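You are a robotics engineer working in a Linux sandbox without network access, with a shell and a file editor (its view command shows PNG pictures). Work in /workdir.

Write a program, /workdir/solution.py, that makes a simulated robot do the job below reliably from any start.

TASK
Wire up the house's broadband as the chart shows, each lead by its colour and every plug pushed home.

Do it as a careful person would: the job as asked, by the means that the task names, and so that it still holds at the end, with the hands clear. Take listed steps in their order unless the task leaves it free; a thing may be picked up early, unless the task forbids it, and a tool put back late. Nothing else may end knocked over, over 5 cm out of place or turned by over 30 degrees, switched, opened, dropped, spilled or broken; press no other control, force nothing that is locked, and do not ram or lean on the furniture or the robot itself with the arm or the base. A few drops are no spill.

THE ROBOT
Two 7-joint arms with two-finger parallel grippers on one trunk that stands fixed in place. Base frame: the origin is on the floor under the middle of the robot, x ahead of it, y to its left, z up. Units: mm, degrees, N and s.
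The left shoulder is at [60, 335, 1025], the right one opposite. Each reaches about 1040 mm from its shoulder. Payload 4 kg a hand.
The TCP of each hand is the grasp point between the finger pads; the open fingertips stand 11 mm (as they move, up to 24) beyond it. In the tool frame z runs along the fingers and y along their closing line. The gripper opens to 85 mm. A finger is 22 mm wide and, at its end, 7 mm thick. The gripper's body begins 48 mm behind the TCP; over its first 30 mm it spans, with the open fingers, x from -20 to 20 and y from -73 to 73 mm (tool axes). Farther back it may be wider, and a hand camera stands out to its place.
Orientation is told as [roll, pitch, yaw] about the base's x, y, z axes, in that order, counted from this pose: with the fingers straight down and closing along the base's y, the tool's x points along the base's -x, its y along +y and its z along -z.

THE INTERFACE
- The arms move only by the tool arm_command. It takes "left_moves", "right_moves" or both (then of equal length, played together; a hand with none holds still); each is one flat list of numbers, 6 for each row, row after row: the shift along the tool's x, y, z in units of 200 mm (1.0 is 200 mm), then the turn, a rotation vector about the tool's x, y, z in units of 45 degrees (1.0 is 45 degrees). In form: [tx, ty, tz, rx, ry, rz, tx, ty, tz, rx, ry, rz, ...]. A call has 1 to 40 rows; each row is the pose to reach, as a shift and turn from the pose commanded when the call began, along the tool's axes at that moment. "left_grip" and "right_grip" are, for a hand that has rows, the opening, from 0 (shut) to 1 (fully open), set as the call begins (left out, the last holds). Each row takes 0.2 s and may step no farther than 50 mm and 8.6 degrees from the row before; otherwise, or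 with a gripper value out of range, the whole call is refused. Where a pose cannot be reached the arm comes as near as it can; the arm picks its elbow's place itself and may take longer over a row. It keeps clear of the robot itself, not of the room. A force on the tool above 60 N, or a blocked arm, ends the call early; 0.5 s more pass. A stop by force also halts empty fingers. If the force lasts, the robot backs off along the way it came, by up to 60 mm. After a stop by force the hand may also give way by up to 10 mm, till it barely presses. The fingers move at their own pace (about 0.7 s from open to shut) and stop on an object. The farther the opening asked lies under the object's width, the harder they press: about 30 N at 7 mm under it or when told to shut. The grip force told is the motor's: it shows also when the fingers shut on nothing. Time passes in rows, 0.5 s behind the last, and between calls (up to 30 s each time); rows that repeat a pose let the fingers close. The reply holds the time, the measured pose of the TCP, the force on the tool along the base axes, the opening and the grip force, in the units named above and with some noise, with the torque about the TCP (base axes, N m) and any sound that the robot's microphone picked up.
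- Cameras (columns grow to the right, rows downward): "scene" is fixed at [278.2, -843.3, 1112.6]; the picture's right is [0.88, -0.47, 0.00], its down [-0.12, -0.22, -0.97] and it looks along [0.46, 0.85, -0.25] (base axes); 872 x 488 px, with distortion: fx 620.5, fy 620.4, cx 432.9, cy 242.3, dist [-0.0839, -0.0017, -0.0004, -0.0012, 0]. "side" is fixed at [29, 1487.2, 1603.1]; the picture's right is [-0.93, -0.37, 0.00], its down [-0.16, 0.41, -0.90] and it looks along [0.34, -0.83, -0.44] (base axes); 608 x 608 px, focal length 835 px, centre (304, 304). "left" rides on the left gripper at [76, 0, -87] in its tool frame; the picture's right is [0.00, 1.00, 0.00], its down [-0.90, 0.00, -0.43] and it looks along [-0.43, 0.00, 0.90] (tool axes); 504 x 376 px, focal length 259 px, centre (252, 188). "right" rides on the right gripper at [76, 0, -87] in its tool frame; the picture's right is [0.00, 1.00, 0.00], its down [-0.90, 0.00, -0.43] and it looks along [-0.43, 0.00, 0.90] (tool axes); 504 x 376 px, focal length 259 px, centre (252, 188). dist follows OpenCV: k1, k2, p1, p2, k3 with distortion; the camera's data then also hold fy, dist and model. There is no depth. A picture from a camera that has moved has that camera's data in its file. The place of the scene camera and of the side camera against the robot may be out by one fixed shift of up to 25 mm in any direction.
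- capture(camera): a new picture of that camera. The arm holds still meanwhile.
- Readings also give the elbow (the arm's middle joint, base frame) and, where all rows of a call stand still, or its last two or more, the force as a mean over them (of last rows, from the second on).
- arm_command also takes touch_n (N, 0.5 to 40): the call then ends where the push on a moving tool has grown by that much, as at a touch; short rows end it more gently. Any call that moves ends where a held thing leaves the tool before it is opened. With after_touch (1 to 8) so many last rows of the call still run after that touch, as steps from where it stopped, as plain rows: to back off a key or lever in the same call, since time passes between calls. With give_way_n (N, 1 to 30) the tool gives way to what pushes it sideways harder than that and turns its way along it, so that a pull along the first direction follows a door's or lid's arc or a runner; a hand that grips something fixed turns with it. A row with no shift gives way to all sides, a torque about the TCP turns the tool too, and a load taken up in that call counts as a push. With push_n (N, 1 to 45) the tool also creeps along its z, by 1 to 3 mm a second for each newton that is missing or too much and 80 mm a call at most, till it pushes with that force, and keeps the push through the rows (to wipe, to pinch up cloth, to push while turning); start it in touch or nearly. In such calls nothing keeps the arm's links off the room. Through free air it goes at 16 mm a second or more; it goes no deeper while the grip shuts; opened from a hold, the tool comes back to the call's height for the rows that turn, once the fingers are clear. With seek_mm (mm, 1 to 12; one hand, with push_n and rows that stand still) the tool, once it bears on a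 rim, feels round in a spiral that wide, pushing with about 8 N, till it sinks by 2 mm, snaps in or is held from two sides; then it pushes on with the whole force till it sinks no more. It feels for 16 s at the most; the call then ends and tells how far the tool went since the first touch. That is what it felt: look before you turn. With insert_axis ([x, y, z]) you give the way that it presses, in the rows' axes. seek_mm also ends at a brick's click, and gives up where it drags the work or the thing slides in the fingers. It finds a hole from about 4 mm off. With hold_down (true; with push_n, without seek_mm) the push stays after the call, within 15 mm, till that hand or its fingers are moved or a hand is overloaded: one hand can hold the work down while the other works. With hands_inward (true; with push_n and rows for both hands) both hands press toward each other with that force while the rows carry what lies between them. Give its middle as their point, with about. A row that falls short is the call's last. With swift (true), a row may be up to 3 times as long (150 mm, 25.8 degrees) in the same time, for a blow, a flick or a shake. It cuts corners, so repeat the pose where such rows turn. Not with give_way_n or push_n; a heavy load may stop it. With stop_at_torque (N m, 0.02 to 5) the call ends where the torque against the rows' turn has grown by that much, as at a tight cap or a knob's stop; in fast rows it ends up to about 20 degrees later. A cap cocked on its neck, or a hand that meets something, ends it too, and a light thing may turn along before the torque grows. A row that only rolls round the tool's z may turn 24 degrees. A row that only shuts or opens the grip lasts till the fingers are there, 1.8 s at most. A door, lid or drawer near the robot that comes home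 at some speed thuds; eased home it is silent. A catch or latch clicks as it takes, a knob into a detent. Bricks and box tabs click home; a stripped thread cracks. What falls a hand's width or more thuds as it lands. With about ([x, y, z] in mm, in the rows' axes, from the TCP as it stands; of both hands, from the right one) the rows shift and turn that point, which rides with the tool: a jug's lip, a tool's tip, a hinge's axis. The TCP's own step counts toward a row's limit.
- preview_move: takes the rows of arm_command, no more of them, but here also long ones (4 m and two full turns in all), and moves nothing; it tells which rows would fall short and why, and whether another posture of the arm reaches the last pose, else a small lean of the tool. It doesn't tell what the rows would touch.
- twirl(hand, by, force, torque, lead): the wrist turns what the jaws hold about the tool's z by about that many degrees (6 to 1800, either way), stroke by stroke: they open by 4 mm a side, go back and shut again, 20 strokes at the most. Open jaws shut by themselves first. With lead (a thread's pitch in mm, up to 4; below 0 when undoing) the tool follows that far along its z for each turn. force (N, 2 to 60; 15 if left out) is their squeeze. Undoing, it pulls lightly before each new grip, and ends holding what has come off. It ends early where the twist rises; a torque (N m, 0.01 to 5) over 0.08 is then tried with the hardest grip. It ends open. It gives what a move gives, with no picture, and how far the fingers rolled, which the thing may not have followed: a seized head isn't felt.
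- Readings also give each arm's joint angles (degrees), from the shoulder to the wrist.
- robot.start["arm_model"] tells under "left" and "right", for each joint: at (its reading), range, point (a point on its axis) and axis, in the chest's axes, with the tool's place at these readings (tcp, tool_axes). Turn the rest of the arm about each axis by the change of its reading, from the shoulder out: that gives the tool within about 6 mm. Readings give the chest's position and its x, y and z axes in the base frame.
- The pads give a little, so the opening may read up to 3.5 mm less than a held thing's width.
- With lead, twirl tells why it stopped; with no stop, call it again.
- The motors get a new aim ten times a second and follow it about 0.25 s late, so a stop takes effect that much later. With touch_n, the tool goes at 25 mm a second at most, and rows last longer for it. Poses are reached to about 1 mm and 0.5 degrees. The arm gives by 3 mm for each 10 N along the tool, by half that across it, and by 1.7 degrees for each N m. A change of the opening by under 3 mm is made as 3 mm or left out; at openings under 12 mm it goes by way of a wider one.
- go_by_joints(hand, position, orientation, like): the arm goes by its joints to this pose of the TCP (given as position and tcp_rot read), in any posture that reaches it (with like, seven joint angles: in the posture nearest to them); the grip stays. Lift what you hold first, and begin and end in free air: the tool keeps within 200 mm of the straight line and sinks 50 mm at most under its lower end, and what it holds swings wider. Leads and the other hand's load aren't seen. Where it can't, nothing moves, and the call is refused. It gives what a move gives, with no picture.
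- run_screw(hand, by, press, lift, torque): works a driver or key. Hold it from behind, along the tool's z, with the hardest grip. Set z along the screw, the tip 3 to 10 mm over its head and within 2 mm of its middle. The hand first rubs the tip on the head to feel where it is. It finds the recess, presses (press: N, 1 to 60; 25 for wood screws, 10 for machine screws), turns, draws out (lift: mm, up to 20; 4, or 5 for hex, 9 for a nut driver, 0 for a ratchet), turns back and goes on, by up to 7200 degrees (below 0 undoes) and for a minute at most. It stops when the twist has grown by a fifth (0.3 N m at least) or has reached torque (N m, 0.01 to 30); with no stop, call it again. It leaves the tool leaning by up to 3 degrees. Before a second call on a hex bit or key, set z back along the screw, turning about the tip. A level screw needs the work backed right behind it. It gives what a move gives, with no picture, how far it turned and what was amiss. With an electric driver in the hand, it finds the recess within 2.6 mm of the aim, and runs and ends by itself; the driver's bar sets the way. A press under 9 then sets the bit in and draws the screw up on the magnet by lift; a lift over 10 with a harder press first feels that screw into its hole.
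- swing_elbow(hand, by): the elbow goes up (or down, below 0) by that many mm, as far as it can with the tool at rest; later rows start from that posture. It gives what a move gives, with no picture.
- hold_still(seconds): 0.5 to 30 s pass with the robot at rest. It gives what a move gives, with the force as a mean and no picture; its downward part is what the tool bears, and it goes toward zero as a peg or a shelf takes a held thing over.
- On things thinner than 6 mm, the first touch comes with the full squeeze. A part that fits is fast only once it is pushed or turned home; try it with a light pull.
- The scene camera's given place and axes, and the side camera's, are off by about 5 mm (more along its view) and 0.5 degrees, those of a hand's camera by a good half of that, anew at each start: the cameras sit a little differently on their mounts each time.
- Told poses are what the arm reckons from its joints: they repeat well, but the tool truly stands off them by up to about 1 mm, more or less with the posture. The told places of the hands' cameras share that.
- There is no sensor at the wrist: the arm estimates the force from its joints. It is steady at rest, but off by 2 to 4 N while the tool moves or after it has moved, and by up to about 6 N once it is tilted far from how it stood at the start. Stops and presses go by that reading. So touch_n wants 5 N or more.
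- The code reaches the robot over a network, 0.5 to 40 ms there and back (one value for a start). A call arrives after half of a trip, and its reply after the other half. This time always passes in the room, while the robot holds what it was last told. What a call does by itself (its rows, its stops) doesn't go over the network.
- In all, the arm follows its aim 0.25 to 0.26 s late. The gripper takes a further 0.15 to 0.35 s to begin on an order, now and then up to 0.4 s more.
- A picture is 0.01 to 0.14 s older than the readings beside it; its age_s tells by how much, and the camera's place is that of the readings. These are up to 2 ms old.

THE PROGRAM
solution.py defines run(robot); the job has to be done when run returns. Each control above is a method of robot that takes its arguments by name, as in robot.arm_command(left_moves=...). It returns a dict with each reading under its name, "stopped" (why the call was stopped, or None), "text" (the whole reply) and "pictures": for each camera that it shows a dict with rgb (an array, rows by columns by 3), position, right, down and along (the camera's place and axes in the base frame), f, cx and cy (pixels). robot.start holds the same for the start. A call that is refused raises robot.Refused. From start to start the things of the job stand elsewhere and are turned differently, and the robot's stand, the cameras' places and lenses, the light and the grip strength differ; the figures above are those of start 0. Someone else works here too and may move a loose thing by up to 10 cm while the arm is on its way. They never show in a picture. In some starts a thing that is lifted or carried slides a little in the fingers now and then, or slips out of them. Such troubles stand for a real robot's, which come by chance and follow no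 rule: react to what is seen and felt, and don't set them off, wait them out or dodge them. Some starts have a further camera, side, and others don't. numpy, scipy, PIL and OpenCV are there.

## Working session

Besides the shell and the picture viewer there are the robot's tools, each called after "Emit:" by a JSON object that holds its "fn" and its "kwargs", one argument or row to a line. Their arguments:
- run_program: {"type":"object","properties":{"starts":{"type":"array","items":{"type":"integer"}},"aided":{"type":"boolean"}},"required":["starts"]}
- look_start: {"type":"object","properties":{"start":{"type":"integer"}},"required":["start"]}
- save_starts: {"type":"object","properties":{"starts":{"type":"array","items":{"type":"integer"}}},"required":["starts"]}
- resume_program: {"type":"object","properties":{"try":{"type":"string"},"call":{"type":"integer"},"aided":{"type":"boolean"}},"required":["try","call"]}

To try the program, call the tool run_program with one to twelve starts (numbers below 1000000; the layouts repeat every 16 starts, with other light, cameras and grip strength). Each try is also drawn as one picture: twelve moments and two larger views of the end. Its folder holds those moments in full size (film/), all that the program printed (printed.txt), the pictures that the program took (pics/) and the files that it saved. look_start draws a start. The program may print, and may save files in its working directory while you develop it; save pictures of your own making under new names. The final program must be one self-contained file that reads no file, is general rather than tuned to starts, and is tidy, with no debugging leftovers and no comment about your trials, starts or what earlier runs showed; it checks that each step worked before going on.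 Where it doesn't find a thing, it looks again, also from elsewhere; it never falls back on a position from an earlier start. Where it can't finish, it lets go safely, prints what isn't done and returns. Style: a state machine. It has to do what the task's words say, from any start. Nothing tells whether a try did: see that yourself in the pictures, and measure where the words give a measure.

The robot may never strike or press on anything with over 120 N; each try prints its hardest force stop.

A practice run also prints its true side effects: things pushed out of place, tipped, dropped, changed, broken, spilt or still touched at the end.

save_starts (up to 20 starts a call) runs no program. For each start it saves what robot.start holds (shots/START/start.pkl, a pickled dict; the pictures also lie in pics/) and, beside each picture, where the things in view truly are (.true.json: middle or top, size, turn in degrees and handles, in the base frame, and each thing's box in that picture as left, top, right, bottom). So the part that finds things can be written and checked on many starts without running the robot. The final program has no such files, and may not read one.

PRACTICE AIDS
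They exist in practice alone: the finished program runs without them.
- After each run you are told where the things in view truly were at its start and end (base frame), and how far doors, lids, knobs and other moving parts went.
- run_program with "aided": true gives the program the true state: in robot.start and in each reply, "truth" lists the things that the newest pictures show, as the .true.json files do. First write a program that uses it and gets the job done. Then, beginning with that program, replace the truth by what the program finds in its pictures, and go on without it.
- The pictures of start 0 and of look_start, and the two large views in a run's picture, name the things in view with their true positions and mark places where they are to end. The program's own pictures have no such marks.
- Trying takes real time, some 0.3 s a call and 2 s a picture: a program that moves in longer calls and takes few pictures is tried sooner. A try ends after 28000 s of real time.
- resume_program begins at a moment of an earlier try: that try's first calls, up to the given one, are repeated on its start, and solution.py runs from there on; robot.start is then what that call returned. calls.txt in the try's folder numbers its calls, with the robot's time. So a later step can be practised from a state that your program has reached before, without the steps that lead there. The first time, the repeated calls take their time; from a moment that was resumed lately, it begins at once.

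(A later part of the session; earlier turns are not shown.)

```bash
cd /workdir && sed -n 168,225p src/p6_job.py; cat src/p3_plugs.py
```

```text
                sights.append(hand.sight())
                low, high = hand.board.middle[:2] + [[-215, -660], [340, 660]]
                for colour in leads:
                    seen = sorted(found[colour] + find_plugs(sights[-1], colour, low, high), key=lambda plug: -plug.quality)
                    found[colour] = [plug for rank, plug in enumerate(seen)
                                     if all(np.linalg.norm(plug.centre - other.centre) > 20 for other in seen[:rank])]
                clear = [sum(plug.quality > 0.66 for plug in found[colour]) >= len(self.open_sockets(colour)) for colour in leads]
                if len(sights) >= 2 and all(clear):
                    break
            if hand is own or any(found.values()):
                self.sights = sights
            if any(found.values()):
                break
        self.lead = self.first_lead(found)
        self.plugs = found[self.lead]
        return State.PLAN

    def first_lead(self, found):
        """The lead to wire next: the one with the freest way to the front; of two that touch, the inner one."""
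        board = self.hand.board

        def way_to_go(colour):
            if not found[colour]:
                return np.inf
            depth, offset, _ = board.local(np.mean([plug.points([-115, 0, 0]) for plug in found[colour][:2]], axis=0))
            return depth + 1.5 * max(abs(offset), CORNER_OFFSET * (depth > 0))

        if any(touching(sight, *pair) for sight in self.sights for pair in itertools.combinations(found, 2)):
            return min(found, key=lambda colour: np.ptp(SOCKET_OFFSETS[self.wiring[colour]]))
        return min(found, key=way_to_go)

    def untried(self, plug, holds=HOLDS):
        """The holds that haven't yet failed on the plug where it lies."""
        failed = [hold for place, hold in self.misses if np.linalg.norm(place - plug.centre) < 15]
        return [hold for hold in holds if hold not in failed]

    def plan(self):
        """Choose a plug and its socket. The inner plug goes first, to the far socket, so that the lead doesn't cross itself."""
        board, side = self.hand.board, self.hand_for(self.lead).side
        self.tries[self.lead] += 1
        sockets = sorted(self.open_sockets(self.lead), key=lambda socket: side * SOCKET_OFFSETS[socket])
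        plugs = sorted(self.plugs[:len(sockets)], key=lambda plug: side * board.local(plug.centre)[1])
        seated = [board.socket(socket) for socket in self.wiring[self.lead] if socket in self.seated]
        self.socket = sockets[0]
        for plug, hand in itertools.product(plugs + self.plugs[len(sockets):], sorted(self.hands, key=lambda hand: hand.side != side)):
            self.grasp_plan = plan_grasp(hand, plug, self.untried(plug))
            if self.grasp_plan:
                self.plug, self.only_move = plug, plug is not plugs[0] and not seated
                self.mate = next(iter(seated + [other.centre for other in plugs if other is not plug]), None)
                self.use(hand)
                return State.INSPECT
        self.mate = next(iter(seated + [plug.centre for plug in plugs]), None)
        return State.FIND_CABLE

    def inspect(self):
        """Look at the plug from aside and from just above it, and settle on a grasp."""
        hand, table, first = self.hand, self.hand.board.table, self.grasp_plan
        aside = [looking(self.plug.centre, 200, first.pose.yaw + swing, min(first.pose.pitch, -12) + dip)


# Plugs, in their own frame: origin in the middle of the body, x toward the tip, z up.
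BODY_HALF = np.array([15.1, 7.75, 6.5])
BARREL_RADIUS = 6.4
BOOT_END = -27.4
CABLE_RADIUS = 2.3
ROUND_COLOUR = "black"


def ring(x, radius, count=16):
    angles = np.linspace(0, 2 * np.pi, count, endpoint=False)
    return np.stack([np.full(count, x), radius * np.cos(angles), radius * np.sin(angles)], axis=1)


def cuboid(low, high):
    return np.array(list(itertools.product(*zip(low, high))), float)


def plug_parts(colour):
    """Corner points of the convex parts that show in the plug's colour: body, boot, start of the lead."""
    if colour == ROUND_COLOUR:
        body = np.vstack([ring(side * (BODY_HALF[0] - 0.2), BARREL_RADIUS, 20) for side in (-1, 1)])
    else:
        body = np.vstack([cuboid(-half, half) for half in BODY_HALF - 1.9 + 1.9 * np.eye(3)])
    boot = np.vstack([ring(-BODY_HALF[0], 5.1, 12), ring(BOOT_END, CABLE_RADIUS, 12)])
    lead = np.vstack([ring(BOOT_END, CABLE_RADIUS, 8), ring(BOOT_END - 12, CABLE_RADIUS, 8)])
    return body, boot, lead


def nose_length(colour):
    return 10.0 if colour == ROUND_COLOUR else 12.5


@dataclass
class Plug:
    colour: str
    centre: np.ndarray
    yaw: float
    pitch: float = 0.0
    roll: float = 0.0
    quality: float = 0.0

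    @property
    def rotation(self):
        return turn(self.roll, self.pitch, self.yaw)

    def points(self, local):
        return self.centre + np.asarray(local) @ self.rotation.T

    def lowest(self):
        return self.points(plug_parts(self.colour)[0])[:, 2].min()


def tip_reach(opening):
    """How far the fingertips stand beyond the TCP: they swing forward as they shut."""
    return 11.0 + 13.0 * (1 - (max(opening - 10.0, 0.0) / 75.0) ** 2)


def gripper_parts(opening):
    """Corner points, in the tool frame, of convex parts that enclose the fingers and their links."""
    tip, gap = tip_reach(opening), opening / 2
    parts = []
    for side in (-1, 1):
        pad = cuboid([-11, gap, tip - 38], [11, gap + 7.5, tip])
        back = np.vstack([cuboid([-9, gap + 6, tip - 12], [9, gap + 9, tip - 12]),
                          cuboid([-14, gap + 2, tip - 44], [14, gap + 19, tip - 36])])
        outer_links = np.vstack([cuboid([-14, gap + 3, tip - 54], [14, gap + 29, tip - 44]),
                                 cuboid([-14, 5, -92], [14, 55 + 0.43 * gap, -60])])
        inner_link = np.vstack([cuboid([-20, gap + 2, tip - 50], [20, gap + 13, tip - 38]), cuboid([-20, 5, -92], [20, 30, -70])])
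        parts += [part * [1, side, 1] for part in (pad, back, outer_links, inner_link)]
    return parts + [cuboid([-30, -42, -140], [30, 42, -74])]


def fill_hulls(view, parts, margin=0):
    """The pixels that these convex parts cover."""
    mask = np.zeros(view.rgb.shape[:2], np.uint8)
    for part in parts:
        ahead = part[(part - view.position) @ view.axes[:, 2] > 5]
        if len(ahead) >= 3:
            pixels = np.clip(view.project(ahead), -4000, 4000)
            cv2.fillConvexPoly(mask, cv2.convexHull(np.round(pixels * 8).astype(np.int32)), 1, shift=3)
    return cv2.dilate(mask, np.ones((2 * margin + 1, 2 * margin + 1), np.uint8)) > 0


class Sight:
    """A view sorted by the leads' colours, each from 0 to 1, with the table's colour as the neutral one."""

    def __init__(self, view, board, gripper):
        self.view, self.board = view, board
        self.fingers = fill_hulls(view, gripper, 1)
        self.boxes = fill_hulls(view, [board.place(0, 0, 0) + cuboid(
            [0, -BOX_HALF_LENGTH, 0], [BOX_DEPTH, BOX_HALF_LENGTH, BOX_HEIGHT]) @ turn(0, 0, board.yaw).T], 1)
        image = cv2.GaussianBlur(view.rgb.astype(np.float32), (0, 0), 0.5)
        rows, columns = np.mgrid[0:image.shape[0]:4, 0:image.shape[1]:4]
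        free = ~(self.fingers | self.boxes)[rows, columns]
        table = free & board.open_table(view.at_height(np.dstack([columns, rows]), board.table))
        neutral = np.median(image[rows, columns][table if table.sum() > 200 else free], axis=0)
        red, green, blue = np.moveaxis(image / neutral, -1, 0)
        self.colours = {
            "green": step((green - red) / (green + 0.06), 0.1, 0.48) * step(green - blue, -0.04, 0.03),
            "blue": step((blue - red) / (blue + 0.06), 0.18, 0.6) * step(blue - green, 0.03, 0.12),
            "yellow": step((green - blue) / (green + 0.06), 0.26, 0.56) * step(red - green, -0.12, -0.03),
        }
        coloured = cv2.dilate(sum(self.colours.values()), np.ones((3, 3)))
        self.colours["black"] = step((red + green + blue) / 3, 0.56, 0.34) * step(coloured, 0.8, 0.4)
        self.clutter = (np.min([red, green, blue], axis=0) < 0.66) & ~(self.fingers | self.boxes)

    def telling(self, plug):
        """Pixels that can tell whether the plug is there. The boxes are dark, and may hide a plug beside them."""
        others = sum(mask for name, mask in self.colours.items() if name not in (plug.colour, ROUND_COLOUR))
        hidden = self.fingers | (others > 0.5)
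        if plug.colour == ROUND_COLOUR or self.board.local(plug.centre)[0] > -15:
            hidden |= self.boxes
        return ~hidden

    def from_above(self, colour, xs, ys, height):
        hidden = cv2.dilate((self.fingers | self.boxes).astype(np.uint8), np.ones((7, 7), np.uint8))
        mask = self.colours[colour] * (1 - hidden)
        return self.view.sample(mask.astype(np.float32), grid([0, 0, self.board.table + height], xs, [1, 0, 0], ys, [0, 1, 0]))


def distance_outside(pixels, corners):
    """Signed distance of pixels from the convex hull of the corners; negative inside."""
    hull = corners[cv2.convexHull(corners.astype(np.float32), returnPoints=False)[:, 0]]
    edges = np.roll(hull, -1, axis=0) - hull
    normals = edges[:, ::-1] * [1, -1] / np.maximum(np.linalg.norm(edges, axis=1, keepdims=True), 1e-9)
    return (pixels @ normals.T - (hull * normals).sum(axis=1)).max(axis=1)


def fit_plug(sights, plug, prior, rounds=((7.0, 1.5), (3.5, 0.4))):
    """Move the plug until its outline matches the pictures.

    prior(plug) gives what else is known, as errors in standard deviations.
    Each round is the margin looked at around the plug, and the softness of its outline, in mm.
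    """
    parts = plug_parts(plug.colour)

    def as_plug(values):
        return Plug(plug.colour, values[:3], *values[3:])

    def cover(trial, view, pixels, soft):
        outside = np.min([distance_outside(pixels, view.project(trial.points(part))) for part in parts], axis=0)
        return 0.5 - 0.5 * np.tanh(outside / soft)

    values = np.r_[plug.centre, plug.yaw, plug.pitch, plug.roll]
    for margin, softness in rounds:
        patches = []
        for sight in sights:
            scale = sight.view.focal / np.linalg.norm(values[:3] - sight.view.position)
            near = fill_hulls(sight.view, [as_plug(values).points(np.vstack(parts[:2]))], int(margin * scale) + 1)
            rows, columns = np.nonzero(near & sight.telling(plug))
            keep = (rows + columns) % (2 if len(rows) > 2500 else 1) == 0
            soft = max(softness * scale, 0.9)
            mask = cv2.GaussianBlur(sight.colours[plug.colour], (0, 0), max(0.8 * soft - 0.5, 0.3))
            if len(rows) > 30:
                patches.append((sight.view, np.stack([columns, rows], axis=1)[keep].astype(float),
                                mask[rows, columns][keep], soft))
        if not patches:
            return Plug(plug.colour, plug.centre, plug.yaw)

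        def errors(trial_values):
            trial = as_plug(trial_values)
            misses = [cover(trial, view, pixels, soft) - seen for view, pixels, seen, soft in patches]
            return np.concatenate(misses + [np.asarray(prior(trial), float)])

        start = values
        values = start + least_squares(lambda change: errors(start + change - 100), np.full(6, 100.0),
                                       diff_step=5e-4, x_scale=[1, 1, 1, 3, 3, 6], ftol=2e-3, max_nfev=15).x - 100
    result = as_plug(values)
    pairs = [(cover(result, view, pixels, soft), seen) for view, pixels, seen, soft in patches]
    result.quality = min(np.minimum(*pair).sum() / max(np.maximum(*pair).sum(), 1.0) for pair in pairs)
    return result


def lying(table, give=1.0):
    """Prior for a plug that rests on the table, or a little over it on another lead."""
    def prior(plug):
        lift = plug.lowest() - table
        roll = plug.roll if plug.colour == ROUND_COLOUR else wrap(plug.roll, 90)
        return [lift / (give if lift > 0 else 0.5), plug.pitch / (3 * give), roll / (8 * give)]
    return prior


def lying_flat(table):
    """Prior for a plug that is known to rest flat on the table."""
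    def prior(plug):
        return [(plug.centre[2] - table - BODY_HALF[2]) / 0.01, plug.pitch / 0.03, plug.roll / 0.03]
    return prior


def plug_templates(pitch):
    """Top views of a plug at each yaw: positive on body and lead, negative beside and ahead of them."""
    x, y = np.meshgrid(*[np.arange(-42, 42.1, pitch)] * 2, indexing="ij")
    for yaw in range(0, 360, 10):
        along, across, _ = np.moveaxis(np.dstack([x, y, 0 * x]) @ turn(0, 0, yaw), -1, 0)
        across = abs(across)
        zones = ((0.75, (abs(along) < 12) & (across < 5.5)),
                 (0.25, (along > -38) & (along < -14) & (across < 2)),
                 (-0.35, (along > 22) & (along < 34) & (across < 9)),
                 (-0.35, (along > -38) & (along < -22) & (across > 6) & (across < 12)),
                 (-0.35, (abs(along) < 14) & (across > 13) & (across < 19)))
        yield yaw, sum(weight * zone / zone.sum() for weight, zone in zones).astype(np.float32)


def find_plugs(sight, colour, low, high):
    """The plugs of that colour that lie within these (x, y) bounds, the clearest first."""
    pitch = 1.5
    xs, ys = np.arange(low[0] - 45, high[0] + 45, pitch), np.arange(low[1] - 45, high[1] + 45, pitch)
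    top = sight.from_above(colour, xs, ys, 7.0)
    yaws, templates = zip(*plug_templates(pitch))
    scores = np.stack([cv2.filter2D(top, -1, template, borderType=cv2.BORDER_CONSTANT) for template in templates])
    best = scores.max(axis=0)
    best[:30], best[-30:], best[:, :30], best[:, -30:] = 0, 0, 0, 0
    peaks = np.argwhere((best == cv2.dilate(best, np.ones((17, 17)))) & (best > 0.5))
    table, plugs = sight.board.table, []
    for row, column in sorted(peaks, key=lambda peak: -best[tuple(peak)])[:5]:
        guess = Plug(colour, np.array([xs[row], ys[column], table + BODY_HALF[2]]), yaws[scores[:, row, column].argmax()])
        depth, offset, _ = sight.board.local(guess.centre)
        if depth > 0 and abs(offset) < BOX_HALF_LENGTH:
            continue
        plug = fit_plug([sight], guess, lying(table))
        if plug.quality > 0.55 and all(np.linalg.norm(plug.centre - other.centre) > 12 for other in plugs):
            plugs.append(plug)
    return sorted(plugs, key=lambda plug: -plug.quality)


def find_stretches(sight, colour, near, reach):
    """Straight stretches of the lead that lie in the open, as (middle, yaw toward near), the nearest first."""
    pitch = 1.5
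    xs, ys = (np.arange(middle - reach, middle + reach, pitch) for middle in near[:2])
    own = sight.from_above(colour, xs, ys, CABLE_RADIUS)
    anything = np.max([sight.from_above(name, xs, ys, CABLE_RADIUS) for name in sight.colours], axis=0)
    x, y = np.meshgrid(*[np.arange(-21, 21.1, pitch)] * 2, indexing="ij")
    scores = []
    for yaw in range(0, 180, 10):
        along, across, _ = np.moveaxis(abs(np.dstack([x, y, 0 * x]) @ turn(0, 0, yaw)), -1, 0)
        line, flanks = (along < 16) & (across < 1.2), (along < 12) & (across > 5.5) & (across < 19)
        scores.append(cv2.filter2D(own, -1, line / line.sum()) - 5 * cv2.filter2D(anything, -1, flanks / flanks.sum()))
    best = np.max(scores, axis=0)
    stretches = []
    for row, column in np.argwhere((best == cv2.dilate(best, np.ones((11, 11)))) & (best > 0.6)):
        middle, yaw = np.array([xs[row], ys[column], sight.board.table + CABLE_RADIUS]), 10.0 * np.argmax(scores, axis=0)[row, column]
        if sight.board.open_table(middle):
            stretches.append((middle, yaw if heading(yaw) @ (near - middle) > 0 else yaw - 180))
    return sorted(stretches, key=lambda stretch: np.linalg.norm(stretch[0] - near))


def touching(sight, first, second):
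    """Whether two leads touch or cross on the table."""
    places = grid(sight.board.place(0, 0, 4), np.arange(-180, 260, 1.5), sight.board.inward, np.arange(-640, 640, 1.5), sight.board.left)
    hidden = cv2.dilate((sight.fingers | sight.boxes).astype(np.uint8), np.ones((9, 9), np.uint8))
    masks = [cv2.dilate(sight.view.sample(sight.colours[colour] * (1 - hidden), places), np.ones((4, 4))) > 0.6
             for colour in (first, second)]
    return (masks[0] & masks[1] & sight.board.open_table(places)).sum() > 3


def read_chart(sight):
    """Each colour's two sockets as the chart draws them, or None if it can't be made out.

    The chart shows the sockets in their true order, so the coloured lines that hang from them
    name the square sockets from left to right. The one lead with round plugs joins the round ones.
    """
    plane = grid(sight.board.place(260, 0, 0), np.arange(110, 330, 2.0), UP, np.arange(400, -400, -1.0), sight.board.left)
    names = [name for name in sight.colours if name != ROUND_COLOUR]
    drawn = [sight.view.sample(sight.colours[name] * ~sight.fingers, plane) for name in names]
    votes = Counter()
    for row in np.stack([cv2.GaussianBlur(mask, (0, 0), 1.0) > 0.3 for mask in drawn], axis=1):
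        starts = np.argwhere(row[:, 1:] & ~row[:, :-1])
        order = tuple(starts[np.argsort(starts[:, 1]), 0])
        if sorted(order) == sorted(2 * list(range(len(names)))):
            votes[order] += 1
    if not votes or max(votes.values()) < max(5, 0.8 * sum(votes.values())):
        return None
    order = max(votes, key=votes.get)
    wiring = {name: [socket for socket, line in zip(SQUARE_SOCKETS, order) if names[line] == name] for name in names}
    return {**wiring, ROUND_COLOUR: list(ROUND_SOCKETS)}
```

```bash
cd /workdir && cat src/p1_base.py src/p2_board.py src/dev.py build.sh lg.sh seg.sh; ls runs | tail -30
```

```text
"""Wire up the broadband board as its chart shows.

Each hand calibrates its camera on the row of sockets, then serves the leads on its side: find a
plug, grip it, measure how it sits in the fingers, carry it to its socket and push till it snaps.
Units are mm, degrees and N, in the robot's base frame unless a name says otherwise.
"""
import itertools
from collections import Counter
from dataclasses import dataclass, replace
from enum import Enum, auto
from functools import lru_cache

import cv2
import numpy as np
from scipy.optimize import least_squares
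from scipy.spatial.transform import Rotation

# The board. Offsets run from the middle of the socket row toward the robot's left.
SOCKET_NAMES = ("LINE", "POWER 12 V", "ROUTER 12 V", "WAN", "LAN 1", "LAN 2", "DOWNSTAIRS", "UPSTAIRS")
SOCKET_OFFSETS = np.array([225.0, 144.5, 72.0, 22.0, -28.0, -78.0, -153.0, -225.0])
ROUND_SOCKETS = (1, 2)
SQUARE_SOCKETS = (0, 3, 4, 5, 6, 7)
SOCKET_HEIGHT = 48.0
BOX_HEIGHT = 82.0
BOX_DEPTH = 105.0
BOX_HALF_LENGTH = 262.0
BOARD_HALF_LENGTH = 280.0
BOARD_HEIGHT = 12.0
TABLE_GUESS = 740.0

UP = np.array([0.0, 0.0, 1.0])
FINGERS_DOWN = np.diag([-1.0, 1.0, -1.0])


def turn(roll, pitch, yaw):
    return Rotation.from_euler("xyz", [roll, pitch, yaw], degrees=True).as_matrix()


def heading(yaw):
    return np.array([np.cos(np.radians(yaw)), np.sin(np.radians(yaw)), 0.0])


def sine(angle):
    """The size of the sine, without its sign."""
    return abs(np.sin(np.radians(angle)))


def wrap(angle, period=360.0):
    return (angle + period / 2) % period - period / 2


def step(value, low, high):
    return np.clip((value - low) / (high - low), 0.0, 1.0)


class View:
    """A hand camera's picture, with the camera's place corrected by its mounting error."""

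    def __init__(self, picture, mount=np.zeros(6)):
        self.picture = picture
        told = np.stack([picture["right"], picture["down"], picture["along"]], axis=1)
        self.position = np.asarray(picture["position"]) + told @ mount[:3]
        self.axes = told @ Rotation.from_rotvec(mount[3:], degrees=True).as_matrix()
        self.focal = picture["f"]
        self.centre = np.array([picture["cx"], picture["cy"]]) - 0.5
        self.rgb = picture["rgb"]

    def project(self, points):
        local = (np.asarray(points) - self.position) @ self.axes
        return self.centre + self.focal * local[..., :2] / np.maximum(local[..., 2:], 1.0)

    def at_height(self, pixels, z):
        flat = (np.asarray(pixels, float) - self.centre) / self.focal
        rays = flat @ self.axes[:, :2].T + self.axes[:, 2]
        return self.position + rays * (z - self.position[2]) / np.minimum(rays[..., 2:], -1e-3)

    def sample(self, image, points, border=0.0):
        """The image's values where a 2-d grid of points shows."""
        pixels = self.project(points).astype(np.float32)
        return cv2.remap(image, pixels[..., 0], pixels[..., 1], cv2.INTER_LINEAR,
                         borderMode=cv2.BORDER_CONSTANT, borderValue=border)

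    def grey(self):
        return self.rgb.astype(np.float32).mean(axis=2)


def grid(origin, rows, row_axis, columns, column_axis):
    return (np.asarray(origin, float) + np.multiply.outer(rows, row_axis)[:, None]
            + np.multiply.outer(columns, column_axis)[None])


@dataclass
class Board:
    """The row of sockets: its middle, and the yaw of the way into them."""
    middle: np.ndarray
    yaw: float

    @property
    def inward(self):
        return heading(self.yaw)

    @property
    def left(self):
        return heading(self.yaw + 90)

    @property
    def table(self):
        return self.middle[2] - SOCKET_HEIGHT

    def socket(self, index):
        return self.middle + np.multiply.outer(SOCKET_OFFSETS[index], self.left)

    def place(self, depth, offset, height):
        """The point so far behind the boxes' face, left of their middle and above the table."""
        return self.middle + depth * self.inward + offset * self.left + (height - SOCKET_HEIGHT) * UP

    def local(self, points):
        """The reverse of place."""
        return (np.asarray(points) - self.middle) @ turn(0, 0, self.yaw) + SOCKET_HEIGHT * UP

    def blocks(self, points, margin):
        """Whether any of the points lies within the margin of the boxes or of their board."""
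        depth, offset, height = self.local(points).T
        in_row = (depth > 1.5 - margin) & (depth < BOX_DEPTH + 10 + margin)
        in_boxes = (abs(offset) < BOX_HALF_LENGTH + margin) & (height < BOX_HEIGHT + margin)
        in_board = (abs(offset) < BOARD_HALF_LENGTH + margin) & (height < BOARD_HEIGHT + margin)
        return np.any(in_row & (in_boxes | in_board))

    def open_table(self, points):
        """Whether the points lie over the table before or beside the board."""
        depth, offset, _ = np.moveaxis(self.local(points), -1, 0)
        return (depth > -170) & (abs(offset) < 620) & (depth < np.where(abs(offset) < BOARD_HALF_LENGTH + 10, -10, 280))


def match_socket(view, grey, board, index, reach):
    """Match quality and pixel of a socket's dark hole, sought within reach of its expected place."""
    pitch = 0.25
    down, across = np.arange(-36, 37) * pitch, np.arange(-45, 46) * pitch
    if index in ROUND_SOCKETS:
        frame = np.hypot(down[:, None], across[None]) > 3.6
    else:
        frame = (abs(down[:, None]) > 5.0) | (abs(across[None]) > 7.0)
    centre = board.socket(index)
    blur = max(0.6, np.linalg.norm(centre - view.position) / view.focal)
    template = cv2.GaussianBlur(frame.astype(np.float32), (0, 0), blur / pitch)
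    margin = int(reach / pitch)
    rows, columns = np.arange(-36 - margin, 37 + margin) * pitch, np.arange(-45 - margin, 46 + margin) * pitch
    patch = view.sample(grey, grid(centre, rows, UP, columns, board.left))
    scores = cv2.matchTemplate(patch, template, cv2.TM_CCOEFF_NORMED)
    _, best, _, (column, row) = cv2.minMaxLoc(scores)
    if not (0 < row < 2 * margin and 0 < column < 2 * margin):
        return 0.0, None
    shift = []
    for place, (before, after) in ((row, scores[[row - 1, row + 1], column]),
                                   (column, scores[row, [column - 1, column + 1]])):
        shift.append((place - margin + 0.5 * (after - before) / max(2 * best - before - after, 1e-6)) * pitch)
    return best, view.project(centre + shift[0] * UP + shift[1] * board.left)


def sight_sockets(view, board, reach, quality=0.88):
    """(picture, socket, pixel) for each socket that shows clearly."""
    grey = view.grey()
    size = np.array(grey.shape[::-1])
    sightings = []
    for index in range(len(SOCKET_OFFSETS)):
        expected = view.project(board.socket(index))
        if np.all(expected > 12) and np.all(expected < size - 12):
            score, pixel = match_socket(view, grey, board, index, reach)
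            if score > quality:
                sightings.append((view.picture, index, pixel))
    return sightings


def find_board(view):
    """Search a picture for the row of dark holes; None if it doesn't show."""
    shade = np.log(view.grey() + 8)
    holes = np.clip(cv2.GaussianBlur(shade, (0, 0), 3.5) - cv2.GaussianBlur(shade, (0, 0), 1.3), -0.1, 0.2)
    start = np.array([0.0, 0.0, TABLE_GUESS + SOCKET_HEIGHT])
    depths, offsets = np.arange(500, 900, 1.5), np.arange(-250, 250, 1.5)
    guesses = []
    for yaw in np.arange(-20, 20.1, 0.75):
        left = heading(yaw + 90)
        places = grid(start, depths, heading(yaw), offsets, left)
        total = sum(view.sample(holes, places + offset * left) for offset in SOCKET_OFFSETS)
        peaks = np.argwhere((total == cv2.dilate(total, np.ones((7, 7)))) & (total > 0.7 * total.max()))
        guesses += [(total[row, column], Board(places[row, column], yaw)) for row, column in peaks]
    guesses.sort(key=lambda guess: -guess[0])
    counted = [(len(sight_sockets(view, board, 5.0, 0.8)), board) for _, board in guesses[:20]]
    count, board = max(counted, key=lambda pair: pair[0], default=(0, None))
    return board if count >= 6 else None


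def adjust(sightings, board, mount):
    """The board's pose and the camera's mounting error that best explain the sighted sockets."""
    pictures = list({id(picture): picture for picture, _, _ in sightings}.values())
    seen = [[(index, pixel) for source, index, pixel in sightings if source is picture] for picture in pictures]
    seen = [(np.array([index for index, _ in pairs]), np.array([pixel for _, pixel in pairs])) for pairs in seen]

    def errors(values):
        trial = Board(values[:3], values[3])
        sways = values[10:].reshape(-1, 3)
        parts = [values[4:10] / [3, 3, 6, 0.35, 0.35, 0.35], [(trial.table - TABLE_GUESS) / 3], sways.ravel() / 0.25]
        for picture, (indices, pixels), sway in zip(pictures, seen, sways):
            miss = (View(picture, values[4:10]).project(trial.socket(indices) + sway) - pixels).ravel() / 0.25
            parts.append(miss / (1 + (miss / 3) ** 2) ** 0.25)
        return np.concatenate(parts)

    values = least_squares(errors, np.r_[board.middle, board.yaw, mount, np.zeros(3 * len(pictures))]).x
    return Board(values[:3], values[3]), values[4:10]


# ---------------- development logging ----------------
import pickle, time as _time, traceback
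np.set_printoptions(suppress=True, precision=1, linewidth=200)
CAP = 800
_LOG = open("log.txt", "w"); _S = []; _T = {}
def log(*a):
    print(*a, file=_LOG, flush=True)
_cmd = Hand.command
def _command(self, rows, opening=None, **options):
    _cmd(self, rows, opening, **options)
    _T["n"] = _T.get("n", 0) + 1
    r = self.reply; p = self.pose
    heard = [l for l in r["text"].split("\n") if l.startswith(("heard", "the "))]
    log(f"   [{r['time_s']}] {self.name[0]} n{len(rows)} {p.position} y{p.yaw:.1f} p{p.pitch:.1f} l{p.lean:.1f} F{self.reading('force')} w{self.opening} j{self.reading('joint angles').round().astype(int) if len(rows) > 5 else ''}",
        options or "", (r["stopped"] or "")[:90], heard or "")
Hand.command = _command
_view = Hand.view
def _v(self):
    r = self.robot.capture(camera=self.name); v = View(r["pictures"][self.name], self.mount)
    _T["truth"] = r.get("truth")
    _S.append(dict(pic={k: x for k, x in v.picture.items()}, mount=self.mount.copy(), hand=self.name, pose=(self.pose.position, *self.pose.angles), w=self.opening,
                   board=self.board and (self.board.middle, self.board.yaw), truth=r.get("truth"), state=_T.get("state"), fits=[]))
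    v.dev = len(_S) - 1
    log(f"   pic#{v.dev} ({r.get('taken')})")
    return v
Hand.view = _v
_fit = fit_plug
def fit_plug(sights, plug, prior, *a, **k):
    q = _fit(sights, plug, prior, *a, **k)
    for s in sights: _S[s.view.dev]["fits"].append((q.colour, q.centre, q.yaw, q.pitch, q.roll, q.quality))
    T = [t for t in (_T.get("truth") or []) if t["name"] == q.colour + " plug"]
    t = min(T, key=lambda t: np.linalg.norm(t["centre"] - q.centre)) if T else None
    log(f"      fit{[s.view.dev for s in sights]} {q.colour} {q.centre} y{q.yaw:.1f} p{q.pitch:.1f} r{q.roll:.1f} q{q.quality:.2f}",
        t and f"| true {t['centre']} y{wrap(t['yaw'] + 90):.0f} t{t['tilt']} h{t['foot_top_z'][1] - t['foot_top_z'][0]:.0f}")
    return q
def dump():
    for s in _S:
        if "rgb" in s["pic"] and not isinstance(s["pic"]["rgb"], bytes):
            s["pic"] = dict(s["pic"], rgb=cv2.imencode(".png", s["pic"]["rgb"])[1].tobytes())
    pickle.dump(_S, open("sights.pkl", "wb"))
if "Job" in globals():
    def _wrap(name):
        f = getattr(Job, name)
        def g(self):
            _T["state"] = name; log(f"STATE {name} (call {_T.get('calls', 0)})", f"{self.lead} s{self.socket} {self.grasp_plan.plug.centre} y{wrap(self.grasp_plan.plug.yaw):.0f} p{self.grasp_plan.plug.pitch:.0f} r{self.grasp_plan.plug.roll:.0f} hold{HOLDS.index(self.grasp_plan.hold)} hp{self.grasp_plan.pose.pitch} sw{wrap(self.grasp_plan.pose.yaw - self.grasp_plan.plug.yaw, 180):.0f} l{self.grasp_plan.pose.lean} {'back' * self.grasp_plan.backward} {'move' * self.only_move}" if name in ("inspect", "grasp") else "", f"t{self.hand.reply['time_s']:.0f}")
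            if self.hand.reply['time_s'] - _T.setdefault("t0", self.hand.reply['time_s']) > CAP and name != "finish":
                log("NOTE cap"); return State.FINISH
            try:
                return f(self)
            except Setback as e:
                log("SETBACK", e); raise
        g.__name__ = name
        setattr(Job, name, g)
    for _n in State:
        if _n is not State.DONE: _wrap(_n.name.lower())
    _run = run
    def run(robot):
        t = _time.time()
        for m in ("arm_command", "capture", "go_by_joints"):
            def _c(f=getattr(robot, m)):
                def g(*a, **k):
                    _T["calls"] = _T.get("calls", 0) + 1
                    return f(*a, **k)
                return g
            try: setattr(robot, m, _c())
            except Exception as e: log("no count", e)
        try: _run(robot)
        except Exception: log(traceback.format_exc()); raise
        finally: dump(); log("real", _time.time() - t)
#!/bin/bash
# build.sh dev: with logging; build.sh: the final program (log(...) lines stripped)
cd /workdir; cat src/p*.py | grep -vE '^\s+log\(' > sol.py
if [ $# = 0 ]; then cp sol.py solution.py; else cat src/p*.py > solution.py; fi
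for f in "$@"; do cat src/$f.py >> solution.py; done
python3 -m py_compile solution.py
#!/bin/bash
grep -E "^(STATE (grasp|set_down|recover|sweep)|SETBACK|HELD|HOME|SECURE|real|Traceback|NOTE)" runs/$1/log.txt | sed -e 's/np.float64//g; s/array//g; s/  */ /g' | cut -c1-${2:-130}
#!/bin/bash
# seg.sh run fromcall tocall : detailed log between the states at these calls
awk -v a=$2 -v b=$3 '/^STATE/{match($0,/call [0-9]+/); n=substr($0,RSTART+5,RLENGTH-5)+0} n>=a&&n<b' runs/$1/log.txt | sed -e 's/np.float64//g; s/array//g; s/stopped in row/row/; s/the force on the tool changed[^[]*/touch/; s/ j\[[^]]*\]//; s/ j / /; s/  */ /g' | grep -v "pic#" | uniq | cut -c1-${4:-150}
009_start23
009_start25
009_start26
009_start28
009_start29
009_start30
010_start32
010_start33
010_start34
010_start35
010_start37
010_start38
010_start39
010_start40
010_start41
010_start42
010_start43
010_start47
011_start35
011_start36
011_start39
011_start40
011_start44
011_start45
011_start46
011_start48
011_start49
011_start54
011_start57
011_start58
```

```bash
cd /workdir && ./lg.sh 011_start57 170; cat t_plan.py; cat pics_at.py sv.py | head -80
```

```text
STATE grasp (call 37) black s2 [713.5 329.6 745.6] y-37 p0 r0 hold0 hp-18 sw0 l0 t70
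HELD black [-0.3 0.5 -0.2] -0.8 0.97
HOME black short -0.9 [9.8 0.8 0.9]
SETBACK there is no room to take the plug
STATE recover (call 68) t108
SETBACK neither a plug nor its cable can be had
STATE recover (call 74) t117
SETBACK the plug is no longer where it was seen
STATE recover (call 82) t129
SETBACK neither a plug nor its cable can be had
STATE recover (call 88) t139
SETBACK the plug is no longer where it was seen
STATE recover (call 96) t152
SETBACK neither a plug nor its cable can be had
STATE recover (call 102) t162
STATE grasp (call 112) yellow s3 [643. 282.5 745.6] y32 p-0 r0 hold2 hp-10 sw0 l0 t177
HELD yellow [-0.4 0.3 -0.2] 2.8 0.96
HOME yellow short -2.2 [14.4 0.9 0.3]
STATE grasp (call 137) yellow s0 [618.2 270.5 745.6] y47 p-0 r-0 hold0 hp-18 sw0 l0 t208
HELD yellow [0.9 0.2 0.6] -1.9 0.82
HOME yellow short -1.7 [11.8 0.2 -0.5]
STATE grasp (call 163) green s5 [ 800.7 -359.2 745.2] y-4 p-0 r-0 hold0 hp-18 sw0 l0 t244
HELD green [ 0.2 -0.6 0.1] -2.0 0.88
HOME green short -1.4 [14.9 0.1 -0.8]
STATE grasp (call 190) green s6 [ 653.4 -289.5 745.2] y-39 p0 r0 hold1 hp-23 sw0 l0 t277
HELD green [ 0.4 -0.1 0.3] 2.1 0.78
HOME green short -1.8 [14.6 -0.7 -0.1]
STATE grasp (call 216) blue s4 [ 680.1 -455.1 745.2] y11 p-0 r-0 hold0 hp-18 sw0 l0 t307
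HELD blue [ 0.9 -0.4 0.6] -5.3 0.91
HOME blue short -0.5 [14.5 -0.8 0.9]
STATE grasp (call 249) blue s7 [ 583.9 -237.3 745.2] y-43 p-0 r-0 hold0 hp-18 sw0 l0 t351
HELD blue [ 0.6 -0.8 0.5] 1.6 0.79
HOME blue short -2.3 [10.9 -0.9 0.3]
SECURE blue 7 16.0 [ 655.3 -224.4 807.2]
SECURED blue 7 [ 655.5 -224.3 807.1]
SECURE green 6 16.0 [ 654.4 -152.5 806.9]
SECURED green 6 [ 654.9 -152.1 806.6]
SECURE green 5 16.0 [655. -77.7 807.8]
SECURED green 5 [655.3 -77.2 807.9]
SECURE blue 4 16.0 [655.6 -27.3 807.2]
SECURED blue 4 [656.1 -27.3 807.5]
SECURE yellow 3 16.0 [655.8 22.8 807.3]
SECURED yellow 3 [656.4 22.4 807.2]
SECURE black 2 12.8 [655.7 72.8 807.5]
SECURED black 2 [655.9 72.5 807.5]
SECURE yellow 0 16.0 [655.4 225.6 808.1]
SECURED yellow 0 [655.7 225.4 808. ]
real 1208.1395645141602
from sv import *
import sol,time
class R: pass
def mkhand(start,name,board,seated=()):
    r=R(); r.start=pickle.load(open(f'shots/{start}/start.pkl','rb')); h=Hand(r,name,set(seated)); h.board=board; return h
def show(g): return g and f"h{HOLDS.index(g.hold)} p{g.pose.pitch} sw{wrap(g.pose.yaw-g.plug.yaw,180):.0f} l{g.pose.lean}{' back'*g.backward}"
BY={0:0,1:50,2:-100,3:0,4:0,5:0,6:-50,7:0,9:0,10:50,12:-50,13:50,14:0}
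if __name__=='__main__':
  for s,by in BY.items():
    b=Board(np.array([680,by,788.]),0); T={(t['name'],round(t['centre'][0]/9),round(t['centre'][1]/9)):t for t in truth(s) if 'plug' in t['name']}
    out=[]
    for c in ('black','yellow','green','blue'):
        t=min([t for t in T.values() if t['name'].startswith(c)],key=lambda t:abs(t['centre'][1]))
        h=mkhand(s,'left' if t['centre'][1]>0 else 'right',b); t0=time.time()
        g=plan_grasp(h,Plug(c,np.r_[t['centre'][:2],746.5],wrap(t['yaw']+90) if s else 0)); out.append(f"{c[:3]} {show(g)} {time.time()-t0:.1f}s")
    print(s,' | '.join(out))
  b=Board(np.array([680,0,788.]),0)
  print(show(plan_grasp(mkhand(3,'right',b,range(7)),Plug('blue',np.array([644.7,-202.8,746.5]),-51))))
  print(show(plan_grasp(mkhand(3,'right',b,[0,1,2,3,4,5,7]),Plug('green',np.array([650,-290.2,746.5]),-39))))
  t0=time.time(); print(show(plan_grasp(mkhand(3,'right',b,[0,1,2,3,4,5,7]),Plug('green',np.array([700,0,746.5]),-39))),time.time()-t0)
  for r in sorted(glob.glob('runs/009_*'))+['runs/008_start2']:
    S=load(r[5:]); done=set()
    for i,s in enumerate(S):
        if s['state']=='survey' and s['hand'] not in done:
            done.add(s['hand']); pair=('yellow','black') if s['hand']=='left' else ('green','blue'); print(r[-2:],s['hand'][0],*[int(touching(sight(x)[0],*pair)) for x in S[i:i+2]],end=' | ')
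  S=load('009_start25'); ims=[]
  for i in (23,24,25,27):
    si=sight(S[i])[0]; t0=time.time(); st=find_stretches(si,'black',np.array([670,290,746.]),150); im=si.view.rgb.copy()
    for m,y in st: cv2.arrowedLine(im,*[tuple(si.view.project(m+k*heading(y)).astype(int).tolist()) for k in (-8,8)],(255,0,0),1)
    ims.append(im[::-1,::-1]); print(len(st),time.time()-t0)
  tile(ims,2,'view/a.png')
"""pics_at.py out cols zoom run:call[:k] ... -> the k-th (default last) picture taken before that call's STATE line"""
import sys,re
from sv import *
a=sys.argv[1:]; out,cols,z=a[0],int(a[1]),float(a[2]); ims=[]; C={}
for spec in a[3:]:
    p=spec.split(':'); run='0'+p[0]; run=run.replace('s','_start'); call=int(p[1]); k=int(p[2]) if len(p)>2 else 0
    last=0
    for l in open(f'runs/{run}/log.txt'):
        m=re.match(r'STATE \w+ \(call (\d+)',l)
        if m and int(m[1])>=call: break
        m=re.search(r'pic#(\d+)',l)
        if m: last=int(m[1])
    if run not in C: C[run]=load(run)
    s=C[run][last+k]; im=cv2.resize(s['pic']['rgb'],None,fx=z,fy=z,interpolation=cv2.INTER_AREA if z<1 else cv2.INTER_CUBIC)
    im=np.ascontiguousarray(im[::-1,::-1]); cv2.putText(im,f"{spec} #{last+k} {s['state']}",(3,12),0,.45,(255,0,0),1); ims.append(im)
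tile(ims,cols,out)
"""view sights of a run: sv.py run out cols zoom [crop=l,t,r,b] idx..."""
import sys,pickle
from tu import *
def load(run):
    S=pickle.load(open(f'runs/{run}/sights.pkl','rb'))
    for s in S: s['pic']['rgb']=cv2.imdecode(np.frombuffer(s['pic']['rgb'],np.uint8),1)
    return S
def sight(s,mount=None):
    pose=Pose(s['pose'][0],s['pose'][1],s['pose'][3],s['pose'][2])
    b=Board(*s['board']) if s['board'] else Board(np.array([680,0,788.]),0)
    return Sight(View(s['pic'],s['mount'] if mount is None else mount),b,[pose.points(q) for q in gripper_parts(s['w'])]),pose
if __name__=='__main__':
    a=sys.argv[1:]; run,out,cols,z=a[0],a[1],int(a[2]),float(a[3]); a=a[4:]; crop=None; fits=True
    if a[0].startswith('crop='): crop=list(map(int,a[0][5:].split(','))); a=a[1:]
    if a[0]=='raw': fits=False; a=a[1:]
    S=load(run); ims=[]
    for i in map(int,a):
        s=S[i]; si,_=sight(s)
        im=draw(si,[Plug(*f) for f in s['fits']] if fits else [],z,False)
        if crop: im=im[int(crop[1]*z):int(crop[3]*z),int(crop[0]*z):int(crop[2]*z)]
        im=np.ascontiguousarray(im[::-1,::-1]); cv2.putText(im,f"{i} {s['state'] or ''}",(3,12),0,.45,(255,0,0),1); ims.append(im)
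    tile(ims,cols,out)
```

```bash
cd /workdir && grep -E "^(STATE|SETBACK|      fit)" runs/011_start57/log.txt | sed -e 's/np.float64//g; s/array//g; s/  */ /g' | cut -c1-150 | awk '/STATE insert/{n++} n>=5' | head -90
```

```text
STATE insert (call 195) t285
STATE release (call 205) t294
STATE survey (call 208) t298
 fit[54] blue [ 678.5 -456.7 745.6] y6.6 p1.7 r1.3 q0.90 None
 fit[54] blue [ 680.8 -509.7 745.8] y-3.9 p2.1 r1.5 q0.90 None
 fit[54] blue [ 606.6 -520.4 745.6] y206.2 p1.6 r-0.1 q0.47 None
 fit[54] blue [ 522.2 -474.8 745.7] y190.4 p1.1 r-1.5 q0.61 None
 fit[55] blue [ 679. -457.1 745.6] y9.4 p0.6 r-3.6 q0.90 None
 fit[55] blue [ 681.4 -510.2 745.6] y-0.2 p0.7 r-3.4 q0.90 None
STATE plan (call 212) t303
STATE inspect (call 212) blue s4 [ 679. -457.1 745.6] y9 p1 r-4 hold0 hp-18 sw0 l0 t303
 fit[56] blue [ 679.6 -455.7 745.6] y9.8 p0.2 r-4.0 q0.96 None
 fit[56, 57] blue [ 679.2 -455.6 746.2] y10.0 p-0.2 r-5.1 q0.96 None
 fit[57] blue [ 680.1 -455.1 745.2] y10.7 p-0.0 r-0.0 q0.96 None
STATE grasp (call 216) blue s4 [ 680.1 -455.1 745.2] y11 p-0 r-0 hold0 hp-18 sw0 l0 t307
STATE carry (call 219) t312
 fit[58] blue [626.1 -27.8 771.8] y-0.3 p2.5 r0.0 q0.91 None
STATE insert (call 221) t319
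STATE release (call 238) t334
STATE survey (call 241) t338
 fit[59] blue [ 582.8 -237.7 745.2] y317.0 p0.2 r-0.2 q0.95 None
 fit[59] blue [673.2 -14.6 747.3] y2.6 p-1.8 r16.4 q0.58 None
 fit[59] blue [488.4 -46.8 745.8] y190.2 p-0.2 r-12.4 q0.35 None
 fit[59] blue [ 464.6 -119.6 745. ] y130.6 p-0.0 r-6.7 q0.37 None
 fit[59] blue [551.9 -41.6 746.2] y0.2 p-0.5 r15.3 q0.34 None
 fit[60] blue [ 583.6 -236.8 745.4] y316.9 p-0.7 r-0.5 q0.92 None
 fit[60] blue [ 473.1 -131.5 747.4] y129.0 p-0.4 r-30.9 q0.47 None
STATE plan (call 245) t345
STATE inspect (call 245) blue s7 [ 582.8 -237.7 745.2] y-43 p0 r-0 hold0 hp-18 sw0 l0 t345
 fit[61] blue [ 583.4 -236.7 745.8] y315.7 p0.2 r-8.1 q0.96 None
 fit[61, 62] blue [ 583.6 -237.2 745.3] y316.0 p-0.5 r-6.2 q0.95 None
 fit[62] blue [ 583.9 -237.3 745.2] y316.7 p-0.0 r-0.0 q0.97 None
STATE grasp (call 249) blue s7 [ 583.9 -237.3 745.2] y-43 p-0 r-0 hold0 hp-18 sw0 l0 t351
STATE carry (call 252) t356
 fit[63] blue [ 625.1 -226.1 772.8] y-0.7 p9.6 r0.0 q0.79 None
STATE insert (call 254) t359
STATE release (call 263) t368
STATE survey (call 266) t372
STATE secure (call 266) t372
STATE secure (call 274) t383
STATE secure (call 282) t394
STATE secure (call 289) t404
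STATE secure (call 296) t415
STATE secure (call 304) t432
STATE secure (call 311) t442
STATE secure (call 318) t453
STATE finish (call 318) t453
```

```bash
cd /workdir && ./seg.sh 011_start57 58 112 150 | head -90; python3 sv.py 011_start57 view/a.png 3 1.0 raw 15 16 17 18 19 20 21 22 23
```

```text
STATE survey (call 60) t98
 [100.3] l n8 [508.4 140.9 999.2] y-0.1 p-8.1 l-0.1 F[-0.7 0.2 0.8] w85.2 
 fit[18] black [716.7 295.5 745.5] y19.0 p0.1 r0.7 q0.69 None
 [103.2] l n8 [ 519.9 400.1 1020.6] y0.0 p-14.8 l-0.2 F[-0.8 0.2 1.3] w85.2 
 fit[19] black [740.1 309.7 745.6] y23.2 p0.3 r-1.3 q0.84 None
 fit[19] black [687.8 284. 745.6] y207.6 p-0.5 r-0.1 q0.54 None
STATE plan (call 64) t103
STATE inspect (call 64) black s1 [740.1 309.7 745.6] y23 p0 r-1 hold0 hp3 sw24 l-6 t103
 [106.3] l n8 [735. 308.1 850.4] y22.2 p-12.4 l0.3 F[-2.3 0.1 1.8] w36.4 
 fit[20] black [740.3 307.9 746.5] y23.5 p-1.4 r-0.6 q0.88 None
 [107.7] l n3 [734.3 312.1 813.8] y11.8 p-9.8 l-12.3 F[-1.5 -0.5 2.6] w25.2 
 fit[20, 21] black [741.5 308.9 745.3] y24.0 p-2.6 r9.7 q0.85 None
SETBACK there is no room to take the plug
STATE recover (call 68) t108
 [109.5] l n2 [734.9 311.2 813.8] y11.7 p-9.8 l-12.0 F[-1.4 0.6 2.1] w33.2 
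 [110.8] l n4 [734.5 311.3 874.5] y11.7 p-9.9 l-12.0 F[-0.3 1.4 -0.2] w33.2 
STATE survey (call 70) t111
 [114.0] l n9 [508.1 142.1 998.8] y-0.1 p-8.2 l-0.1 F[-0.1 0.6 1.4] w85.2 
 fit[22] black [726.1 303. 746.1] y25.0 p-2.2 r-1.0 q0.63 None
 [116.9] l n8 [ 520.3 400.5 1020.6] y-0.5 p-14.8 l-0.2 F[-0.9 0.7 0.7] w85.2 
 fit[23] black [740. 309.9 745.6] y23.6 p0.4 r-1.5 q0.84 None
 fit[23] black [685.7 284.1 745.7] y206.0 p-0.8 r5.4 q0.51 None
STATE plan (call 74) t117
STATE find_cable (call 74) t117
SETBACK neither a plug nor its cable can be had
STATE recover (call 74) t117
 [118.7] l n2 [ 520.5 399.9 1020.5] y-0.3 p-14.8 l0.0 F[-0.2 0.7 1.1] w85.2 
 [119.5] l n1 [ 520.5 399.8 1020.4] y-0.3 p-14.8 l0.0 F[-0.3 0.7 1. ] w85.2 
STATE survey (call 76) t120
 [122.4] l n8 [510.7 141.8 999. ] y0.4 p-8.1 l0.0 F[-0.8 1.2 0.6] w85.2 
 fit[24] black [737.6 307.4 746. ] y24.3 p-1.6 r0.1 q0.79 None
 fit[24] black [686.8 282.5 746. ] y207.7 p-2.1 r1.9 q0.45 None
 [125.2] l n8 [ 520.2 401.1 1020.1] y-0.3 p-15.0 l0.1 F[-1.4 -0.1 0.2] w85.2 
 fit[25] black [740.6 308.7 745.6] y22.9 p0.3 r-1.2 q0.84 None
 fit[25] black [688.5 283.2 745.5] y207.7 p-0.2 r-0.8 q0.56 None
STATE plan (call 80) t125
STATE inspect (call 80) black s1 [688.5 283.2 745.5] y-152 p-0 r-1 hold5 hp3 sw12 l-6 back t125
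 [128.9] l n8 [737.6 311. 880.4] y39.6 p3.0 l-5.8 F[-1.2 0.8 1.7] w35.5 
 fit[26] black [693.3 285.4 745.1] y208.0 p-0.1 r5.9 q0.51 None
SETBACK the plug is no longer where it was seen
STATE recover (call 82) t129
 [131.1] l n2 [738.2 310.5 881.5] y39.6 p3.0 l-5.9 F[-0.8 0.5 1.5] w43.5 
 [131.9] l n1 [738.2 310.5 881.5] y39.6 p3.0 l-5.9 F[-0.8 0.6 1.5] w43.5 
STATE survey (call 84) t132
 [135.2] l n9 [508.8 140.4 999.4] y0.1 p-8.0 l-0.2 F[-1.6 0.7 0.8] w84.8 
 fit[27] black [695.5 286.3 745.7] y20.7 p0.7 r-1.9 q0.44 None
 [138.7] l n8 [ 520. 398.7 1019.7] y-0.1 p-15.3 l0.1 F[-0.9 0.7 0.5] w84.8 
 fit[28] black [740.7 308.8 745.6] y23.5 p0.4 r-0.9 q0.85 None
 fit[28] black [687.4 282.8 745.5] y207.4 p-0.2 r0.9 q0.54 None
STATE plan (call 88) t139
STATE find_cable (call 88) t139
SETBACK neither a plug nor its cable can be had
STATE recover (call 88) t139
 [141.7] l n2 [ 519.8 400.5 1019.9] y-0.1 p-15.3 l0.1 F[-0.7 1.1 0.9] w84.8 
 [142.4] l n1 [ 519.8 400.4 1019.8] y-0.1 p-15.3 l0.1 F[-0.8 1.1 0.9] w84.8 
STATE survey (call 90) t142
 [144.6] l n8 [509.3 139.5 999.4] y0.1 p-7.5 l0.1 F[0. 0.2 1.5] w84.8 
 fit[29] black [732. 302.5 746.1] y24.0 p-2.1 r-0.4 q0.72 None
 [148.2] l n8 [ 519.5 399.9 1019.5] y-0.1 p-15.2 l-0.2 F[-0.6 0.1 1.5] w84.8 
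 fit[30] black [739.8 308.8 745.6] y23.2 p0.4 r-1.3 q0.83 None
 fit[30] black [687. 283.1 745.6] y207.1 p-0.6 r1.2 q0.55 None
STATE plan (call 94) t148
STATE inspect (call 94) black s1 [687. 283.1 745.6] y-153 p-1 r1 hold5 hp3 sw12 l-6 back t148
 [152.3] l n8 [736.7 312.8 881.1] y39.2 p2.9 l-6.0 F[-0.4 0.1 0.7] w36.0 
 fit[31] black [693.2 285.4 745.1] y208.3 p0.1 r0.3 q0.51 None
SETBACK the plug is no longer where it was seen
STATE recover (call 96) t152
 [153.7] l n2 [736.8 313.2 881.4] y39.2 p2.9 l-6.0 F[-0.4 0.3 0.4] w44.0 
 [154.5] l n1 [736.8 313.2 881.4] y39.2 p2.9 l-6.0 F[-0.4 0.2 0.5] w44.0 
STATE survey (call 98) t154
 [158.2] l n9 [509.3 141. 998.4] y0.2 p-7.8 l-0.2 F[-1.7 1.1 1.1] w84.8 
 fit[32] black [699. 287.7 745.6] y21.1 p0.2 r-0.6 q0.47 None
 [161.7] l n8 [ 520.5 398.5 1021.3] y-0.3 p-15.1 l0.3 F[-1. 1. 1.1] w84.8 
 fit[33] black [740.8 308.9 745.6] y23.4 p0.4 r-1.1 q0.85 None
 fit[33] black [688.4 283.1 745.5] y207.9 p-0.2 r0.6 q0.55 None
STATE plan (call 102) t162
STATE find_cable (call 102) t162
SETBACK neither a plug nor its cable can be had
STATE recover (call 102) t162
 [164.7] l n2 [ 520. 398.9 1021.4] y-0.3 p-15.1 l0.3 F[-0.6 0.2 1.5] w84.8 
 [165.4] l n1 [ 520. 399. 1021.3] y-0.3 p-15.1 l0.3 F[-0.5 0.2 1.6] w84.8 
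STATE survey (call 104) t165
 [167.6] l n8 [509.6 140.9 999.7] y0.4 p-8.3 l0.0 F[-1.3 -0.2 1.5] w84.8 
 fit[34] yellow [645.4 458.5 746.6] y42.5 p1.5 r6.6 q0.89 None
 fit[34] yellow [642.6 281.2 746.1] y33.4 p0.2 r-4.3 q0.87 None
 fit[34] yellow [473.9 310.3 747.2] y128.0 p0.9 r-23.1 q0.40 None
 fit[34] yellow [483.8 352.2 747.5] y204.3 p-1.3 r-26.9 q0.36 None
 fit[34] yellow [582.9 251.2 746.1] y200.6 p-0.3 r-7.3 q0.37 None
 [171.5] l n8 [ 521.9 399.9 1019.3] y-0.4 p-14.7 l0.0 F[-0.9 -0.3 2.1] w84.8 
 fit[35] yellow [642.9 280.8 745.9] y31.3 p0.2 r1.0 q0.85 None
```

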